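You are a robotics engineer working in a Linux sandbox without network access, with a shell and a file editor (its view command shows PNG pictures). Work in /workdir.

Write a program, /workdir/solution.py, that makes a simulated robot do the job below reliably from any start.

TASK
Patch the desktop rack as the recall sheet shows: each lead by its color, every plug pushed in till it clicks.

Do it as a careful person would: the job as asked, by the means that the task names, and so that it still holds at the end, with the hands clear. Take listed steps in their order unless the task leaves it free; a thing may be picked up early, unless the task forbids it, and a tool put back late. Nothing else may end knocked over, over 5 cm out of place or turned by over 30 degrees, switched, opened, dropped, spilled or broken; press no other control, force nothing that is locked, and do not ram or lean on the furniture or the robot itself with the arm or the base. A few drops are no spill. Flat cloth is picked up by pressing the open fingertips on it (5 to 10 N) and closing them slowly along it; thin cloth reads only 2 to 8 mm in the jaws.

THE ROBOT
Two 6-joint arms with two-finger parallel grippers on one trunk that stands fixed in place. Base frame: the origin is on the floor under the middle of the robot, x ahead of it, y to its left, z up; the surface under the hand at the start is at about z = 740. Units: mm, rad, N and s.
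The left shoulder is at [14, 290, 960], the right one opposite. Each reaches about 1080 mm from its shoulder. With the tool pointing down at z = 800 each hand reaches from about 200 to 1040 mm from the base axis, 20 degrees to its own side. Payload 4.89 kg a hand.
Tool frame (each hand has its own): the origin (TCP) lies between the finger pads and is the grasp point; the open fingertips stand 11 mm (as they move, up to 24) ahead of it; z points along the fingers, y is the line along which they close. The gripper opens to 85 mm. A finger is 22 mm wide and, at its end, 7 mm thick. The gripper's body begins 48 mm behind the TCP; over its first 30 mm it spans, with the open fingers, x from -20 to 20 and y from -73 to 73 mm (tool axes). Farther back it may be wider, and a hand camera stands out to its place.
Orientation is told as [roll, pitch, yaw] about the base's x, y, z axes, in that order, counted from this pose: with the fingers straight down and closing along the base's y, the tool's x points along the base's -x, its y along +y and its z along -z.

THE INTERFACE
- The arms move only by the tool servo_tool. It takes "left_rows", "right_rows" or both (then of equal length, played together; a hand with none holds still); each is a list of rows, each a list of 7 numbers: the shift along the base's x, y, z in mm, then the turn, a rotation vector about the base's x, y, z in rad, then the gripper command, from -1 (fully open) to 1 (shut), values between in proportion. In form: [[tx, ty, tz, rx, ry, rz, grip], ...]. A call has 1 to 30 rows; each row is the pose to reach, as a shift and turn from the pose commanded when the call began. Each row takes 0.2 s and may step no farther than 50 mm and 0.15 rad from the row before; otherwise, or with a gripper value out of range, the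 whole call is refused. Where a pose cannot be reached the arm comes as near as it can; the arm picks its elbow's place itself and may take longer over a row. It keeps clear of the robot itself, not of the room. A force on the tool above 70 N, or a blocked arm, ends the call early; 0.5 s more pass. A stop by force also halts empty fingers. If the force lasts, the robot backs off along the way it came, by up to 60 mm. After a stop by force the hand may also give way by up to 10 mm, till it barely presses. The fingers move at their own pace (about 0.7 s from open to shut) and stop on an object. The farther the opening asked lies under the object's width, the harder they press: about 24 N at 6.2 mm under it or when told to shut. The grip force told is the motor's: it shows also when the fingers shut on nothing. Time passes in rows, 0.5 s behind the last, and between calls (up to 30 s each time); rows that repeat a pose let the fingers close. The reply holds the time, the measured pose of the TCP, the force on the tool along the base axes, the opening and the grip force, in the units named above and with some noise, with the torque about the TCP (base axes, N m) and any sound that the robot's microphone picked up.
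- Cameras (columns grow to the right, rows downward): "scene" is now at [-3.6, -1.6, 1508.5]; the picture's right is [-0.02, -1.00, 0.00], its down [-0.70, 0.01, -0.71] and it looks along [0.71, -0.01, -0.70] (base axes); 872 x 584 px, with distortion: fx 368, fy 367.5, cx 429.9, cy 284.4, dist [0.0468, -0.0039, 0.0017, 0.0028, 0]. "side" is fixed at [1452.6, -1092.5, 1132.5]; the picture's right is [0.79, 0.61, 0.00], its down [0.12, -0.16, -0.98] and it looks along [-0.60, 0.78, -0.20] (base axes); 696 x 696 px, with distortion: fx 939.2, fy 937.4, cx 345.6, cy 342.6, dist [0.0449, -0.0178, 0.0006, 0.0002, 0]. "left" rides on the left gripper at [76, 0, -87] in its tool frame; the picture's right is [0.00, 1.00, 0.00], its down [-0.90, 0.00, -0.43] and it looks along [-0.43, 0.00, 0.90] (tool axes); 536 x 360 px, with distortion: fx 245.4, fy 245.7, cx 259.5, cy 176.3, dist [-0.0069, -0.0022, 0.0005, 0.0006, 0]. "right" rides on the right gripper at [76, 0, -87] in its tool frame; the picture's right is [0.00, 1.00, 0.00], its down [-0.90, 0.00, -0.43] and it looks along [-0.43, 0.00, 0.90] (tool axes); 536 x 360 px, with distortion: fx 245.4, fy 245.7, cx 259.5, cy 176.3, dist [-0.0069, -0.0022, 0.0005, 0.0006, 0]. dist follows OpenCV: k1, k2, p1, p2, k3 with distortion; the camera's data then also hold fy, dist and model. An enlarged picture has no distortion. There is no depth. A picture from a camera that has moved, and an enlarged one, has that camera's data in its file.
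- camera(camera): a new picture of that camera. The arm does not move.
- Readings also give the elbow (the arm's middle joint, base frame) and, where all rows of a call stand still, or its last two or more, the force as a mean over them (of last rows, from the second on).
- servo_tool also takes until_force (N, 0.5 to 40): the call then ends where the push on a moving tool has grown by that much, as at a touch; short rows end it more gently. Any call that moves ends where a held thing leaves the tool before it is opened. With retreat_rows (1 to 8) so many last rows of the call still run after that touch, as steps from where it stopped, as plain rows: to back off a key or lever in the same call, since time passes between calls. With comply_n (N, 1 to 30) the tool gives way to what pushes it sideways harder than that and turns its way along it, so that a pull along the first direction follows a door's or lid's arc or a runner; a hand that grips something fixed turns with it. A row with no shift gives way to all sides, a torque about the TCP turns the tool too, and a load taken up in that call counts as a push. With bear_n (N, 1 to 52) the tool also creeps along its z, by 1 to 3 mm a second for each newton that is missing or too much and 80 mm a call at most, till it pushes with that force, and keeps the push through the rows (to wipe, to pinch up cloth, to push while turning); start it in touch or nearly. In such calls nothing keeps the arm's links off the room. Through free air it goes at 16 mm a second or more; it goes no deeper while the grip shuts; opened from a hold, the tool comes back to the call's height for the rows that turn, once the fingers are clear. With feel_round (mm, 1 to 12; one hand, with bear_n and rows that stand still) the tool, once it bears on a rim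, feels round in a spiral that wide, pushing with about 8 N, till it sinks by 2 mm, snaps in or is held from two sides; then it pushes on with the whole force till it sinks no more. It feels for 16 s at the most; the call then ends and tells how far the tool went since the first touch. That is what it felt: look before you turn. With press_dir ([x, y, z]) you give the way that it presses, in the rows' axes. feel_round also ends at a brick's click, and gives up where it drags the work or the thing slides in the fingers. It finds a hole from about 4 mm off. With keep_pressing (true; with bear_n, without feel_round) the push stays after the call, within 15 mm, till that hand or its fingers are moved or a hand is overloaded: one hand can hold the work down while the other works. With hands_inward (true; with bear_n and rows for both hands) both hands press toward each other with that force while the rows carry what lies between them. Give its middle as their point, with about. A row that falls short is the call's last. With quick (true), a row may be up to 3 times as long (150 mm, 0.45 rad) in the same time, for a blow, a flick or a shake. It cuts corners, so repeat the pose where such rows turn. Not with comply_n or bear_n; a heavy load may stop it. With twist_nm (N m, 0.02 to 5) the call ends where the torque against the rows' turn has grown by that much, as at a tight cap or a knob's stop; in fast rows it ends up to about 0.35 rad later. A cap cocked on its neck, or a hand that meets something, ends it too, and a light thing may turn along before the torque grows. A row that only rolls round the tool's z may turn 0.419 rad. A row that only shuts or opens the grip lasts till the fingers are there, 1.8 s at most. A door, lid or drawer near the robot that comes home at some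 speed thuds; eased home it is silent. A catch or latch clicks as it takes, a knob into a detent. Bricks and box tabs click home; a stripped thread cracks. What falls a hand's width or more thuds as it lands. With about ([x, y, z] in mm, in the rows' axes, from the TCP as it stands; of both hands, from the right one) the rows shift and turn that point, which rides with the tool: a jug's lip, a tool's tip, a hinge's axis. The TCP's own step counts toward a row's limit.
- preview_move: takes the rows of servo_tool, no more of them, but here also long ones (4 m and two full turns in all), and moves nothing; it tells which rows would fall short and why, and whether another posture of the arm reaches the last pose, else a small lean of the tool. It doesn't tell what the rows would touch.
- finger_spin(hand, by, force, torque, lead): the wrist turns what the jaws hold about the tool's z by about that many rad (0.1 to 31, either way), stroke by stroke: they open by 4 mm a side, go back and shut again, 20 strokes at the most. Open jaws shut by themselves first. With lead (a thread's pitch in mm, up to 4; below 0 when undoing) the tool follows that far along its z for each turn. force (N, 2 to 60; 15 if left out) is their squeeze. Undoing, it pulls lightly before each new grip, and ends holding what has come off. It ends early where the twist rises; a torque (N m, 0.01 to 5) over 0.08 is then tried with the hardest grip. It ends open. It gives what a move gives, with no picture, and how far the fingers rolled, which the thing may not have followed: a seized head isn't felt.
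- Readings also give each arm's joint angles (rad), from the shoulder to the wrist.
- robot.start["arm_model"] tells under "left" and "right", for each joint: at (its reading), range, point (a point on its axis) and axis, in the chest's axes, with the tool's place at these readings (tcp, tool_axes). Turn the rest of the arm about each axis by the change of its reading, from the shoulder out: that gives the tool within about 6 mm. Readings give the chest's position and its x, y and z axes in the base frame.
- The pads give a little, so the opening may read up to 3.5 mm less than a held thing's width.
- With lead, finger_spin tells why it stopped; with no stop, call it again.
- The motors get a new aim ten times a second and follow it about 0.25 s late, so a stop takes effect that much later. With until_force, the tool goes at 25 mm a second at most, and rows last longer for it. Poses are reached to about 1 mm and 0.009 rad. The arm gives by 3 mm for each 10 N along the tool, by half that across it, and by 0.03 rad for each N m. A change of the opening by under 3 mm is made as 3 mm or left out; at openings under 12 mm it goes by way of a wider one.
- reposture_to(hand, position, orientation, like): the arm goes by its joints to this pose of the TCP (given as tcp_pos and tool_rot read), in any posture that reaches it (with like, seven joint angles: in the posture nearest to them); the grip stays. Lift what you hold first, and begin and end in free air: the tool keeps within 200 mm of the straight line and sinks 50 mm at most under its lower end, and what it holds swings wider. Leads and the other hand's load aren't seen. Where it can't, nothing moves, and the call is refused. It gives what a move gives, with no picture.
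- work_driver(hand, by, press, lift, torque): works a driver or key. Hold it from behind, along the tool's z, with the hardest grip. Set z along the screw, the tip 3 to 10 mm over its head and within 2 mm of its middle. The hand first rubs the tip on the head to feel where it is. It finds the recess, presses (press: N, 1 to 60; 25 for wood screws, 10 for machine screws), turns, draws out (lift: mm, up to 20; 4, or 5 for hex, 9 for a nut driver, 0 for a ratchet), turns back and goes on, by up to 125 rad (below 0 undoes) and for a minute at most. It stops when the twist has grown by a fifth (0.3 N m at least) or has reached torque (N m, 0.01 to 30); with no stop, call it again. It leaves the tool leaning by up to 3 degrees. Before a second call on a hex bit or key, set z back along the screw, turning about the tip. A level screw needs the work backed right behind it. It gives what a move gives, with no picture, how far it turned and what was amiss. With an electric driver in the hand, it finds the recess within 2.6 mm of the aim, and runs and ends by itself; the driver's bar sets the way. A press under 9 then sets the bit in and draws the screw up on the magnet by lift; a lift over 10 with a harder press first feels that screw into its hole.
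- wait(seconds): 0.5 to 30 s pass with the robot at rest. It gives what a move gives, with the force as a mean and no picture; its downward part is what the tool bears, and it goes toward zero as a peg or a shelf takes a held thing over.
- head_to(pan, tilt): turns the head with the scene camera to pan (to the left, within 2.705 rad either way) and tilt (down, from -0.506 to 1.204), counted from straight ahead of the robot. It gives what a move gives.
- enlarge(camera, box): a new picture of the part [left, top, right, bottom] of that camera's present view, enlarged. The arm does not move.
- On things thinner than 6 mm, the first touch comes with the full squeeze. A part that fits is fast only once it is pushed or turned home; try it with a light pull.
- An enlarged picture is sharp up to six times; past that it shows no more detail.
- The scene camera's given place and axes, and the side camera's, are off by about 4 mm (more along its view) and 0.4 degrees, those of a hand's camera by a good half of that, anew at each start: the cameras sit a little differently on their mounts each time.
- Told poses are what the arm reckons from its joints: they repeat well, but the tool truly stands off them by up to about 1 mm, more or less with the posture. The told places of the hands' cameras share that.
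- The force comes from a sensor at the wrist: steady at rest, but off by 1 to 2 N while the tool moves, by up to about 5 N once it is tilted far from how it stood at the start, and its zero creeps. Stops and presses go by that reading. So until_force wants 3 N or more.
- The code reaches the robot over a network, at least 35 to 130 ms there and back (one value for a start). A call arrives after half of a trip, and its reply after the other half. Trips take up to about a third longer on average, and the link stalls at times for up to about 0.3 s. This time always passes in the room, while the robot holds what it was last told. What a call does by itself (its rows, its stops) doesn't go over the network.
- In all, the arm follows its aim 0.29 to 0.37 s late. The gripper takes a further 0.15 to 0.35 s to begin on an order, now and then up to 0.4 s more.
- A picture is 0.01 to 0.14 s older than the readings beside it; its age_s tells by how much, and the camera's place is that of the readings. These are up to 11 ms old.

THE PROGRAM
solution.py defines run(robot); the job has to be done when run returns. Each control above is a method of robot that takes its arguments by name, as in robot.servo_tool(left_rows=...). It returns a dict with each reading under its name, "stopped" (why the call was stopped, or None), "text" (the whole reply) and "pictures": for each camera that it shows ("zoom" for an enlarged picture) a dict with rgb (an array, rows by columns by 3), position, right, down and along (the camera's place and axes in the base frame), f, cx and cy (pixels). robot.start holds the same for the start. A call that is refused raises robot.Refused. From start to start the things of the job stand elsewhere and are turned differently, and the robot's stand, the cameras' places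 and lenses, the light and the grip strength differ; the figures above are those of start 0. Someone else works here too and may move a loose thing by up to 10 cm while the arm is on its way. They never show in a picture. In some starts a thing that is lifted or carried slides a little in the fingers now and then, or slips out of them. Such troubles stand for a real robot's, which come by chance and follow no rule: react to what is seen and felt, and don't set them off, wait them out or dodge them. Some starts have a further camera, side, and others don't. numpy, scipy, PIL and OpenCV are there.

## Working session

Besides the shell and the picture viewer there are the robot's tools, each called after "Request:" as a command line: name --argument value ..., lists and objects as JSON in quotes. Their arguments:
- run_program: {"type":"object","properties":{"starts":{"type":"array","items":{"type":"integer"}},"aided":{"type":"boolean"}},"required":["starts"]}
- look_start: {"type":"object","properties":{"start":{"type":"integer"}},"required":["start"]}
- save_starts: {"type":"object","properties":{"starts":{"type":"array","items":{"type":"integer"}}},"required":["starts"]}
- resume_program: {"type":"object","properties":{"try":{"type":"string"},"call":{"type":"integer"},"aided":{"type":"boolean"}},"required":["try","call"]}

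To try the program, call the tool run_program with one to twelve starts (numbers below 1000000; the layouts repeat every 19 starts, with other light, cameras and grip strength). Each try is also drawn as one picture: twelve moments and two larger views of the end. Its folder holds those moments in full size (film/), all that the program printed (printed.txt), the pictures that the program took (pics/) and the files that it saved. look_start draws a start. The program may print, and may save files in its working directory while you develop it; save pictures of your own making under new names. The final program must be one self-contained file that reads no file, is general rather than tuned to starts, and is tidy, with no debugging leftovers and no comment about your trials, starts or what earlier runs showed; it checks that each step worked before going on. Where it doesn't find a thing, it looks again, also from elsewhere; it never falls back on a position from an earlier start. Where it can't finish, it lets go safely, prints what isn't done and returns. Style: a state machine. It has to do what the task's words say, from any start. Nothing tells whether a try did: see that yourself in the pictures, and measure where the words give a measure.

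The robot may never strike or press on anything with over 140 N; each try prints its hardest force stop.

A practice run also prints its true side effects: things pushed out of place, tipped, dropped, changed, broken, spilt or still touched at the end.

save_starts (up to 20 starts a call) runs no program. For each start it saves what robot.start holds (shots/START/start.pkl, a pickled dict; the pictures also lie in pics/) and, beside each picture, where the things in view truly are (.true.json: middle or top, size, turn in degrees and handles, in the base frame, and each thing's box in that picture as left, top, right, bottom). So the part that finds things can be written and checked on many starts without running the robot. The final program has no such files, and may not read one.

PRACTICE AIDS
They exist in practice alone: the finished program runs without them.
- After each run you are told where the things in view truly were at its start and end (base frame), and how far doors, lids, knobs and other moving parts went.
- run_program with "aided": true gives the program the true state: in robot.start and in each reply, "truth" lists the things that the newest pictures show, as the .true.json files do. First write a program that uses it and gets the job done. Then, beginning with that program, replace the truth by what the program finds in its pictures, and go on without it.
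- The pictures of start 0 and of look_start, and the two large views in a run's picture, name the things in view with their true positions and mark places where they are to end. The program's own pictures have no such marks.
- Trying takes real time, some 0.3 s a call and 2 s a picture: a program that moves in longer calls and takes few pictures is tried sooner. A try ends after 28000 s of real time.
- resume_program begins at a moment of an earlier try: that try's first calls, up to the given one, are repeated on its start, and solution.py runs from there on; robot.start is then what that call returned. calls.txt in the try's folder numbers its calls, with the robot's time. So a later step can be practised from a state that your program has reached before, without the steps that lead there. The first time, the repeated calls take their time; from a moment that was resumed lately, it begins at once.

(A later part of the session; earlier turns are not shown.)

View /workdir/view/final_check.png

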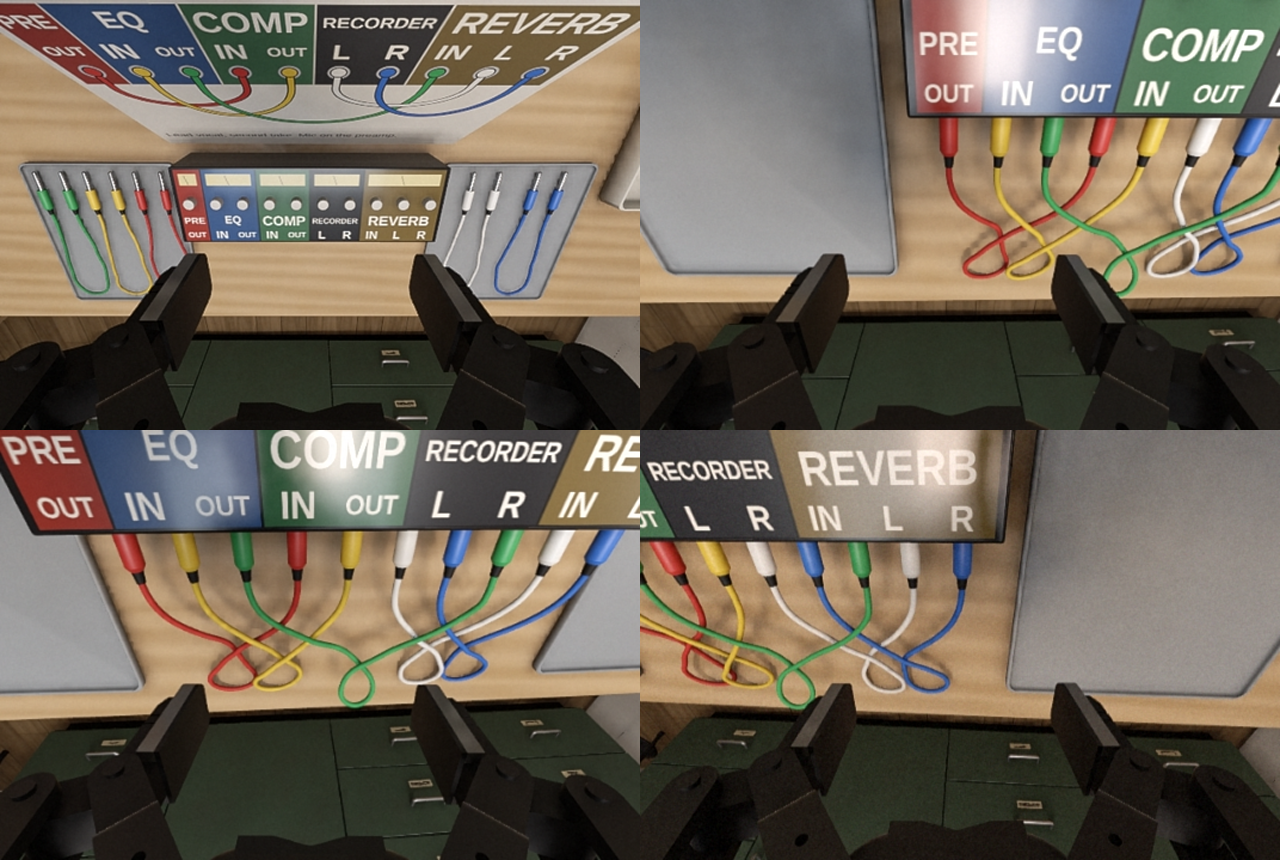

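Request:
run_program --starts '[838053,273356,477152,864110,490153,982580,423165,91413,301124,177382]'

```text
start 838053: the program ran to its end; ended at 1043 s after 394 calls; force stops 0; side effects: none; picture: runs/027_start838053/film.png
truly, at the start (base frame, mm): red lead middle [927.0, -360.0, 748.0]; red plug middle [802.0, -381.0, 751.0], turned 90.0 degrees; red plug middle [802.0, -341.0, 751.0], turned 91.0 degrees; yellow lead middle [928.0, -436.0, 748.0]; yellow plug middle [803.0, -457.0, 751.0], turned 90.0 degrees; yellow plug middle [802.0, -417.0, 751.0], turned 90.0 degrees; green lead middle [928.0, -512.0, 748.0]; green plug middle [803.0, -533.0, 751.0], turned 90.0 degrees; green plug middle [803.0, -493.0, 751.0], turned 90.0 degrees; white lead middle [924.0, 175.0, 748.0]; white plug middle [799.0, 155.0, 751.0], turned 90.0 degrees; white plug middle [799.0, 195.0, 751.0], turned 90.0 degrees; blue lead middle [924.0, 275.0, 748.0]; blue plug middle [799.0, 255.0, 751.0], turned 90.0 degrees; blue plug middle [799.0, 295.0, 751.0], turned 90.0 degrees; recall sheet middle [624.0, -105.0, 873.0], turned 90.0 degrees
truly, at the end (base frame, mm): red lead middle [960.0, -212.0, 764.0]; red plug middle [851.0, -153.0, 784.0], turned 89.0 degrees; red plug middle [851.0, -258.0, 784.0], turned 90.0 degrees; yellow lead middle [962.0, -171.0, 766.0]; yellow plug middle [851.0, -118.0, 784.0], turned 89.0 degrees; yellow plug middle [851.0, -223.0, 784.0], turned 90.0 degrees; green lead middle [951.0, -100.0, 776.0]; green plug middle [851.0, -13.0, 784.0], turned 90.0 degrees; green plug middle [851.0, -188.0, 784.0], turned 90.0 degrees; white lead middle [961.0, -28.0, 764.0]; white plug middle [851.0, 22.0, 784.0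], turned 90.0 degrees; white plug middle [851.0, -83.0, 784.0], turned 90.0 degrees; blue lead middle [960.0, 9.0, 764.0]; blue plug middle [851.0, 57.0, 784.0], turned 90.0 degrees; blue plug middle [851.0, -48.0, 784.0], turned 90.0 degrees; teal t-shirt middle [660.0, 490.0, 767.0], its own corners (two of the hem, then the upper outer ends) [[637.0, 541.0, 748.0], [666.0, 486.0, 747.0], [598.0, 458.0, 746.0], [775.0, 534.0, 746.0]], the middle of its top edge [695.0, 445.0, 747.0], 22% lying open
All plugs have clicked in as the sheet shows.

start 273356: the program ran to its end; ended at 984 s after 376 calls; force stops 0; side effects: none; picture: runs/027_start273356/film.png
truly, at the start (base frame, mm): red lead middle [865.0, -305.0, 748.0]; red plug middle [744.0, -345.0, 751.0], turned 99.0 degrees; red plug middle [738.0, -305.0, 751.0], turned 99.0 degrees; yellow lead middle [877.0, -381.0, 748.0]; yellow plug middle [756.0, -420.0, 751.0], turned 99.0 degrees; yellow plug middle [750.0, -380.0, 751.0], turned 99.0 degrees; green lead middle [888.0, -456.0, 748.0]; green plug middle [768.0, -495.0, 751.0], turned 99.0 degrees; green plug middle [762.0, -455.0, 751.0], turned 99.0 degrees; white lead middle [879.0, 223.0, 748.0]; white plug middle [753.0, 206.0, 751.0], turned 89.0 degrees; white plug middle [754.0, 246.0, 751.0], turned 89.0 degrees; blue lead middle [881.0, 324.0, 748.0]; blue plug middle [756.0, 306.0, 751.0], turned 89.0 degrees; blue plug middle [756.0, 346.0, 751.0], turned 89.0 degrees; recall sheet middle [575.0, -50.0, 873.0], turned 90.0 degrees
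truly, at the end (base frame, mm): red lead middle [907.0, -163.0, 765.0]; red plug middle [801.0, -103.0, 784.0], turned 90.0 degrees; red plug middle [801.0, -207.0, 784.0], turned 90.0 degrees; yellow lead middle [912.0, -122.0, 767.0]; yellow plug middle [801.0, -68.0, 784.0], turned 90.0 degrees; yellow plug middle [801.0, -172.0, 784.0], turned 90.0 degrees; green lead middle [902.0, -49.0, 778.0]; green plug middle [801.0, 37.0, 784.0], turned 90.0 degrees; green plug middle [801.0, -137.0, 784.0], turned 90.0 degrees; white lead middle [911.0, 23.0, 765.0]; white plug middle [801.0, 72.0, 784.0], turned 90.0 degrees; white plug middle [801.0, -32.0, 784.0], turned 90.0 degrees; blue lead middle [911.0, 58.0, 765.0]; blue plug middle [801.0, 107.0, 784.0], turned 90.0 degrees; blue plug middle [801.0, 3.0, 784.0], turned 90.0 degrees; teal t-shirt middle [610.0, 540.0, 767.0], its own corners (two of the hem, then the upper outer ends) [[587.0, 591.0, 748.0], [616.0, 536.0, 747.0], [548.0, 508.0, 746.0], [725.0, 584.0, 746.0]], the middle of its top edge [645.0, 495.0, 747.0], 22% lying open
All plugs have clicked in as the sheet shows.

start 477152: the program ran to its end; ended at 1021 s after 396 calls; force stops 0; side effects: none; picture: runs/027_start477152/film.png
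truly, at the start (base frame, mm): red lead middle [813.0, -203.0, 748.0]; red plug middle [689.0, -225.0, 751.0], turned 91.0 degrees; red plug middle [688.0, -185.0, 751.0], turned 91.0 degrees; yellow lead middle [815.0, -280.0, 748.0]; yellow plug middle [690.0, -301.0, 751.0], turned 91.0 degrees; yellow plug middle [689.0, -261.0, 751.0], turned 91.0 degrees; green lead middle [816.0, -356.0, 748.0]; green plug middle [691.0, -377.0, 751.0], turned 91.0 degrees; green plug middle [691.0, -337.0, 751.0], turned 91.0 degrees; white lead middle [824.0, 325.0, 748.0]; white plug middle [699.0, 305.0, 751.0], turned 90.0 degrees; white plug middle [699.0, 345.0, 751.0], turned 90.0 degrees; blue lead middle [824.0, 425.0, 748.0]; blue plug middle [699.0, 405.0, 751.0], turned 90.0 degrees; blue plug middle [699.0, 445.0, 751.0], turned 90.0 degrees; recall sheet middle [525.0, 50.0, 873.0], turned 90.0 degrees
truly, at the end (base frame, mm): red lead middle [862.0, -66.0, 765.0]; red plug middle [758.0, -1.0, 784.0], turned 88.0 degrees; red plug middle [754.0, -105.0, 784.0], turned 88.0 degrees; yellow lead middle [867.0, -25.0, 767.0]; yellow plug middle [759.0, 34.0, 784.0], turned 88.0 degrees; yellow plug middle [755.0, -70.0, 784.0], turned 88.0 degrees; green lead middle [859.0, 49.0, 778.0]; green plug middle [763.0, 139.0, 784.0], turned 87.0 degrees; green plug middle [756.0, -35.0, 784.0], turned 88.0 degrees; white lead middle [869.0, 128.0, 765.0]; white plug middle [764.0, 174.0, 784.0], turned 88.0 degrees; white plug middle [760.0, 70.0, 784.0], turned 88.0 degrees; blue lead middle [871.0, 162.0, 766.0]; blue plug middle [765.0, 209.0, 784.0], turned 88.0 degrees; blue plug middle [761.0, 105.0, 784.0], turned 88.0 degrees; teal t-shirt middle [560.0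, 640.0, 767.0], its own corners (two of the hem, then the upper outer ends) [[537.0, 691.0, 748.0], [566.0, 636.0, 747.0], [498.0, 608.0, 746.0], [675.0, 684.0, 746.0]], the middle of its top edge [595.0, 595.0, 747.0], 22% lying open
All plugs have clicked in as the sheet shows.

start 864110: the program ran to its end; ended at 975 s after 373 calls; force stops 0; side effects: none; picture: runs/027_start864110/film.png
truly, at the start (base frame, mm): red lead middle [871.0, -311.0, 748.0]; red plug middle [745.0, -326.0, 751.0], turned 88.0 degrees; red plug middle [747.0, -286.0, 751.0], turned 88.0 degrees; yellow lead middle [868.0, -387.0, 748.0]; yellow plug middle [742.0, -402.0, 751.0], turned 88.0 degrees; yellow plug middle [744.0, -362.0, 751.0], turned 88.0 degrees; green lead middle [865.0, -463.0, 748.0]; green plug middle [739.0, -478.0, 751.0], turned 88.0 degrees; green plug middle [741.0, -438.0, 751.0], turned 88.0 degrees; white lead middle [874.0, 225.0, 748.0]; white plug middle [749.0, 205.0, 751.0], turned 90.0 degrees; white plug middle [749.0, 245.0, 751.0], turned 90.0 degrees; blue lead middle [874.0, 325.0, 748.0]; blue plug middle [749.0, 305.0, 751.0], turned 90.0 degrees; blue plug middle [749.0, 345.0, 751.0], turned 90.0 degrees; recall sheet middle [575.0, -50.0, 873.0], turned 90.0 degrees
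truly, at the end (base frame, mm): red lead middle [910.0, -162.0, 765.0]; red plug middle [801.0, -103.0, 784.0], turned 90.0 degrees; red plug middle [801.0, -207.0, 784.0], turned 91.0 degrees; yellow lead middle [911.0, -124.0, 767.0]; yellow plug middle [801.0, -68.0, 784.0], turned 90.0 degrees; yellow plug middle [801.0, -172.0, 784.0], turned 90.0 degrees; green lead middle [900.0, -50.0, 778.0]; green plug middle [801.0, 37.0, 784.0], turned 90.0 degrees; green plug middle [801.0, -137.0, 784.0], turned 90.0 degrees; white lead middle [911.0, 23.0, 764.0]; white plug middle [801.0, 72.0, 784.0], turned 90.0 degrees; white plug middle [801.0, -32.0, 784.0], turned 90.0 degrees; blue lead middle [911.0, 61.0, 765.0]; blue plug middle [801.0, 107.0, 784.0], turned 90.0 degrees; blue plug middle [801.0, 3.0, 784.0], turned 90.0 degrees; teal t-shirt middle [610.0, 540.0, 767.0], its own corners (two of the hem, then the upper outer ends) [[587.0, 591.0, 748.0], [616.0, 536.0, 747.0], [548.0, 508.0, 746.0], [725.0, 584.0, 746.0]], the middle of its top edge [645.0, 495.0, 747.0], 22% lying open
All plugs have clicked in as the sheet shows.

start 490153: the program ran to its end; ended at 1012 s after 410 calls; force stops 0; side effects: none; picture: runs/027_start490153/film.png
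truly, at the start (base frame, mm): red lead middle [972.0, -199.0, 748.0]; red plug middle [848.0, -224.0, 751.0], turned 92.0 degrees; red plug middle [847.0, -184.0, 751.0], turned 92.0 degrees; yellow lead middle [975.0, -275.0, 748.0]; yellow plug middle [851.0, -300.0, 751.0], turned 92.0 degrees; yellow plug middle [849.0, -260.0, 751.0], turned 92.0 degrees; green lead middle [978.0, -351.0, 748.0]; green plug middle [854.0, -376.0, 751.0], turned 92.0 degrees; green plug middle [852.0, -336.0, 751.0], turned 92.0 degrees; white lead middle [972.0, 323.0, 748.0]; white plug middle [847.0, 304.0, 751.0], turned 90.0 degrees; white plug middle [847.0, 344.0, 751.0], turned 90.0 degrees; blue lead middle [973.0, 424.0, 748.0]; blue plug middle [848.0, 404.0, 751.0], turned 90.0 degrees; blue plug middle [848.0, 444.0, 751.0], turned 90.0 degrees; recall sheet middle [675.0, 50.0, 873.0], turned 90.0 degrees
truly, at the end (base frame, mm): red lead middle [1009.0, -59.0, 764.0]; red plug middle [900.0, -3.0, 784.0], turned 89.0 degrees; red plug middle [900.0, -107.0, 784.0], turned 90.0 degrees; yellow lead middle [1011.0, -19.0, 766.0]; yellow plug middle [900.0, 32.0, 784.0], turned 89.0 degrees; yellow plug middle [900.0, -72.0, 784.0], turned 90.0 degrees; green lead middle [1000.0, 52.0, 781.0]; green plug middle [900.0, 137.0, 784.0], turned -90.0 degrees; green plug middle [900.0, -37.0, 784.0], turned 90.0 degrees; white lead middle [1010.0, 122.0, 764.0]; white plug middle [900.0, 172.0, 784.0], turned 90.0 degrees; white plug middle [900.0, 68.0, 784.0], turned 90.0 degrees; blue lead middle [1009.0, 160.0, 765.0]; blue plug middle [900.0, 207.0, 784.0], turned 90.0 degrees; blue plug middle [900.0, 103.0, 784.0], turned 90.0 degrees; teal t-shirt middle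 [710.0, 640.0, 767.0], its own corners (two of the hem, then the upper outer ends) [[687.0, 691.0, 748.0], [716.0, 636.0, 747.0], [648.0, 608.0, 746.0], [825.0, 684.0, 746.0]], the middle of its top edge [745.0, 595.0, 747.0], 22% lying open
All plugs have clicked in as the sheet shows.

start 982580: the program ran to its end; ended at 1000 s after 401 calls; force stops 0; side effects: none; picture: runs/027_start982580/film.png
truly, at the start (base frame, mm): red lead middle [813.0, -298.0, 748.0]; red plug middle [689.0, -326.0, 751.0], turned 93.0 degrees; red plug middle [687.0, -286.0, 751.0], turned 94.0 degrees; yellow lead middle [818.0, -374.0, 748.0]; yellow plug middle [694.0, -402.0, 751.0], turned 94.0 degrees; yellow plug middle [692.0, -362.0, 751.0], turned 94.0 degrees; green lead middle [822.0, -450.0, 748.0]; green plug middle [699.0, -478.0, 751.0], turned 93.0 degrees; green plug middle [696.0, -438.0, 751.0], turned 94.0 degrees; white lead middle [824.0, 225.0, 748.0]; white plug middle [699.0, 205.0, 751.0], turned 90.0 degrees; white plug middle [699.0, 245.0, 751.0], turned 90.0 degrees; blue lead middle [824.0, 325.0, 748.0]; blue plug middle [699.0, 305.0, 751.0], turned 90.0 degrees; blue plug middle [699.0, 345.0, 751.0], turned 90.0 degrees; recall sheet middle [525.0, -50.0, 873.0], turned 90.0 degrees
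truly, at the end (base frame, mm): red lead middle [870.0, -167.0, 766.0]; red plug middle [764.0, -102.0, 784.0], turned 90.0 degrees; red plug middle [765.0, -207.0, 784.0], turned 91.0 degrees; yellow lead middle [873.0, -125.0, 768.0]; yellow plug middle [764.0, -67.0, 784.0], turned 90.0 degrees; yellow plug middle [765.0, -172.0, 784.0], turned 91.0 degrees; green lead middle [862.0, -50.0, 778.0]; green plug middle [763.0, 38.0, 784.0], turned 90.0 degrees; green plug middle [765.0, -137.0, 784.0], turned 91.0 degrees; white lead middle [871.0, 29.0, 765.0]; white plug middle [763.0, 73.0, 784.0], turned 90.0 degrees; white plug middle [764.0, -32.0, 784.0], turned 91.0 degrees; blue lead middle [871.0, 64.0, 766.0]; blue plug middle [763.0, 108.0, 784.0], turned 90.0 degrees; blue plug middle [763.0, 3.0, 784.0], turned 91.0 degrees; teal t-shirt middle [560.0, 540.0, 767.0], its own corners (two of the hem, then the upper outer ends) [[537.0, 591.0, 748.0], [566.0, 536.0, 747.0], [498.0, 508.0, 746.0], [675.0, 584.0, 746.0]], the middle of its top edge [595.0, 495.0, 747.0], 22% lying open
All plugs have clicked in as the sheet shows.

start 423165: the program ran to its end; ended at 1026 s after 393 calls; force stops 0; side effects: none; picture: runs/027_start423165/film.png
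truly, at the start (base frame, mm): red lead middle [863.0, -210.0, 748.0]; red plug middle [738.0, -229.0, 751.0], turned 90.0 degrees; red plug middle [738.0, -189.0, 751.0], turned 90.0 degrees; yellow lead middle [862.0, -286.0, 748.0]; yellow plug middle [737.0, -305.0, 751.0], turned 90.0 degrees; yellow plug middle [737.0, -265.0, 751.0], turned 90.0 degrees; green lead middle [862.0, -362.0, 748.0]; green plug middle [737.0, -381.0, 751.0], turned 90.0 degrees; green plug middle [737.0, -341.0, 751.0], turned 90.0 degrees; white lead middle [874.0, 325.0, 748.0]; white plug middle [749.0, 305.0, 751.0], turned 90.0 degrees; white plug middle [749.0, 345.0, 751.0], turned 90.0 degrees; blue lead middle [874.0, 425.0, 748.0]; blue plug middle [749.0, 405.0, 751.0], turned 90.0 degrees; blue plug middle [749.0, 445.0, 751.0], turned 90.0 degrees; recall sheet middle [575.0, 50.0, 873.0], turned 90.0 degrees
truly, at the end (base frame, mm): red lead middle [907.0, -65.0, 765.0]; red plug middle [799.0, -2.0, 784.0], turned 90.0 degrees; red plug middle [800.0, -107.0, 784.0], turned 91.0 degrees; yellow lead middle [909.0, -23.0, 767.0]; yellow plug middle [799.0, 33.0, 784.0], turned 90.0 degrees; yellow plug middle [800.0, -72.0, 784.0], turned 91.0 degrees; green lead middle [899.0, 51.0, 779.0]; green plug middle [799.0, 138.0, 784.0], turned 90.0 degrees; green plug middle [799.0, -37.0, 784.0], turned 90.0 degrees; white lead middle [908.0, 125.0, 765.0]; white plug middle [799.0, 173.0, 784.0], turned 90.0 degrees; white plug middle [799.0, 68.0, 784.0], turned 91.0 degrees; blue lead middle [908.0, 160.0, 765.0]; blue plug middle [799.0, 208.0, 784.0], turned 90.0 degrees; blue plug middle [799.0, 103.0, 784.0], turned 91.0 degrees; teal t-shirt middle [610.0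, 640.0, 767.0], its own corners (two of the hem, then the upper outer ends) [[587.0, 691.0, 748.0], [616.0, 636.0, 747.0], [548.0, 608.0, 746.0], [725.0, 684.0, 746.0]], the middle of its top edge [645.0, 595.0, 747.0], 22% lying open
All plugs have clicked in as the sheet shows.

start 91413: the program ran to its end; ended at 1035 s after 421 calls; force stops 0; side effects: none; picture: runs/027_start91413/film.png
truly, at the start (base frame, mm): red lead middle [980.0, -143.0, 748.0]; red plug middle [855.0, -163.0, 751.0], turned 90.0 degrees; red plug middle [855.0, -123.0, 751.0], turned 90.0 degrees; yellow lead middle [981.0, -219.0, 748.0]; yellow plug middle [856.0, -239.0, 751.0], turned 90.0 degrees; yellow plug middle [855.0, -199.0, 751.0], turned 90.0 degrees; green lead middle [981.0, -295.0, 748.0]; green plug middle [856.0, -315.0, 751.0], turned 90.0 degrees; green plug middle [856.0, -275.0, 751.0], turned 90.0 degrees; white lead middle [974.0, 375.0, 748.0]; white plug middle [849.0, 355.0, 751.0], turned 90.0 degrees; white plug middle [849.0, 395.0, 751.0], turned 90.0 degrees; blue lead middle [974.0, 475.0, 748.0]; blue plug middle [849.0, 455.0, 751.0], turned 90.0 degrees; blue plug middle [849.0, 495.0, 751.0], turned 90.0 degrees; recall sheet middle [675.0, 100.0, 873.0], turned 90.0 degrees
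truly, at the end (base frame, mm): red lead middle [1010.0, -8.0, 761.0]; red plug middle [901.0, 48.0, 784.0], turned 89.0 degrees; red plug middle [901.0, -57.0, 784.0], turned 90.0 degrees; yellow lead middle [1013.0, 32.0, 766.0]; yellow plug middle [901.0, 83.0, 784.0], turned 88.0 degrees; yellow plug middle [901.0, -22.0, 784.0], turned 90.0 degrees; green lead middle [1000.0, 103.0, 779.0]; green plug middle [901.0, 188.0, 784.0], turned -89.0 degrees; green plug middle [901.0, 13.0, 784.0], turned 90.0 degrees; white lead middle [1010.0, 175.0, 764.0]; white plug middle [900.0, 223.0, 784.0], turned 90.0 degrees; white plug middle [901.0, 118.0, 784.0], turned 91.0 degrees; blue lead middle [1010.0, 209.0, 765.0]; blue plug middle [900.0, 258.0, 784.0], turned 90.0 degrees; blue plug middle [901.0, 153.0, 784.0], turned 91.0 degrees; teal t-shirt middle [710.0, 690.0, 767.0], its own corners (two of the hem, then the upper outer ends) [[687.0, 741.0, 748.0], [716.0, 686.0, 747.0], [648.0, 658.0, 746.0], [825.0, 734.0, 746.0]], the middle of its top edge [745.0, 645.0, 747.0], 22% lying open
All plugs have clicked in as the sheet shows.

start 301124: the program ran to its end; ended at 1033 s after 407 calls; force stops 0; side effects: none; picture: runs/027_start301124/film.png
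truly, at the start (base frame, mm): red lead middle [974.0, -299.0, 748.0]; red plug middle [849.0, -319.0, 751.0], turned 90.0 degrees; red plug middle [849.0, -279.0, 751.0], turned 90.0 degrees; yellow lead middle [974.0, -375.0, 748.0]; yellow plug middle [849.0, -395.0, 751.0], turned 90.0 degrees; yellow plug middle [849.0, -355.0, 751.0], turned 90.0 degrees; green lead middle [974.0, -451.0, 748.0]; green plug middle [849.0, -471.0, 751.0], turned 90.0 degrees; green plug middle [849.0, -431.0, 751.0], turned 90.0 degrees; white lead middle [974.0, 223.0, 748.0]; white plug middle [849.0, 203.0, 751.0], turned 90.0 degrees; white plug middle [849.0, 243.0, 751.0], turned 90.0 degrees; blue lead middle [973.0, 323.0, 748.0]; blue plug middle [848.0, 303.0, 751.0], turned 90.0 degrees; blue plug middle [848.0, 343.0, 751.0], turned 90.0 degrees; recall sheet middle [675.0, -50.0, 873.0], turned 90.0 degrees
truly, at the end (base frame, mm): red lead middle [1010.0, -161.0, 764.0]; red plug middle [901.0, -103.0, 784.0], turned 90.0 degrees; red plug middle [901.0, -207.0, 784.0], turned 91.0 degrees; yellow lead middle [1012.0, -119.0, 766.0]; yellow plug middle [901.0, -68.0, 784.0], turned 90.0 degrees; yellow plug middle [901.0, -172.0, 784.0], turned 90.0 degrees; green lead middle [1001.0, -48.0, 781.0]; green plug middle [901.0, 38.0, 784.0], turned -89.0 degrees; green plug middle [901.0, -137.0, 784.0], turned 90.0 degrees; white lead middle [1011.0, 22.0, 764.0]; white plug middle [901.0, 72.0, 784.0], turned 90.0 degrees; white plug middle [901.0, -32.0, 784.0], turned 90.0 degrees; blue lead middle [1011.0, 60.0, 765.0]; blue plug middle [901.0, 107.0, 784.0], turned 90.0 degrees; blue plug middle [901.0, 3.0, 784.0], turned 91.0 degrees; teal t-shirt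 middle [710.0, 540.0, 767.0], its own corners (two of the hem, then the upper outer ends) [[687.0, 591.0, 748.0], [716.0, 536.0, 747.0], [648.0, 508.0, 746.0], [825.0, 584.0, 746.0]], the middle of its top edge [745.0, 495.0, 747.0], 22% lying open
All plugs have clicked in as the sheet shows.

start 177382: the program ran to its end; ended at 975 s after 394 calls; force stops 0; side effects: none; picture: runs/027_start177382/film.png
truly, at the start (base frame, mm): red lead middle [972.0, -209.0, 748.0]; red plug middle [847.0, -223.0, 751.0], turned 87.0 degrees; red plug middle [849.0, -183.0, 751.0], turned 87.0 degrees; yellow lead middle [969.0, -285.0, 748.0]; yellow plug middle [843.0, -299.0, 751.0], turned 87.0 degrees; yellow plug middle [845.0, -259.0, 751.0], turned 87.0 degrees; green lead middle [965.0, -361.0, 748.0]; green plug middle [839.0, -375.0, 751.0], turned 87.0 degrees; green plug middle [841.0, -335.0, 751.0], turned 87.0 degrees; white lead middle [974.0, 325.0, 748.0]; white plug middle [849.0, 305.0, 751.0], turned 90.0 degrees; white plug middle [849.0, 345.0, 751.0], turned 90.0 degrees; blue lead middle [974.0, 425.0, 748.0]; blue plug middle [849.0, 405.0, 751.0], turned 90.0 degrees; blue plug middle [849.0, 445.0, 751.0], turned 90.0 degrees; recall sheet middle [675.0, 50.0, 873.0], turned 90.0 degrees
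truly, at the end (base frame, mm): red lead middle [1011.0, -58.0, 764.0]; red plug middle [901.0, -3.0, 784.0], turned 89.0 degrees; red plug middle [901.0, -107.0, 784.0], turned 90.0 degrees; yellow lead middle [1012.0, -19.0, 766.0]; yellow plug middle [901.0, 32.0, 784.0], turned 90.0 degrees; yellow plug middle [901.0, -72.0, 784.0], turned 90.0 degrees; green lead middle [1000.0, 51.0, 782.0]; green plug middle [901.0, 137.0, 784.0], turned -89.0 degrees; green plug middle [901.0, -37.0, 784.0], turned 90.0 degrees; white lead middle [1011.0, 124.0, 764.0]; white plug middle [901.0, 172.0, 784.0], turned 90.0 degrees; white plug middle [901.0, 68.0, 784.0], turned 91.0 degrees; blue lead middle [1011.0, 160.0, 765.0]; blue plug middle [901.0, 207.0, 784.0], turned 90.0 degrees; blue plug middle [901.0, 103.0, 784.0], turned 91.0 degrees; teal t-shirt middle [710.0, 640.0, 767.0], its own corners (two of the hem, then the upper outer ends) [[687.0, 691.0, 748.0], [716.0, 636.0, 747.0], [648.0, 608.0, 746.0], [825.0, 684.0, 746.0]], the middle of its top edge [745.0, 595.0, 747.0], 22% lying open
All plugs have clicked in as the sheet shows.
```

```bash
cd /workdir && md5sum solution.py runs/027_start177382/solution.py runs/026_start837311/solution.py && cat runs/02[67]_*/printed.txt | sort | uniq -c
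```

```text
6a5cf0c5467f499b77c569bc24a3f57f  solution.py
6a5cf0c5467f499b77c569bc24a3f57f  runs/027_start177382/solution.py
6a5cf0c5467f499b77c569bc24a3f57f  runs/026_start837311/solution.py
     22 All plugs have clicked in as the sheet shows.
```

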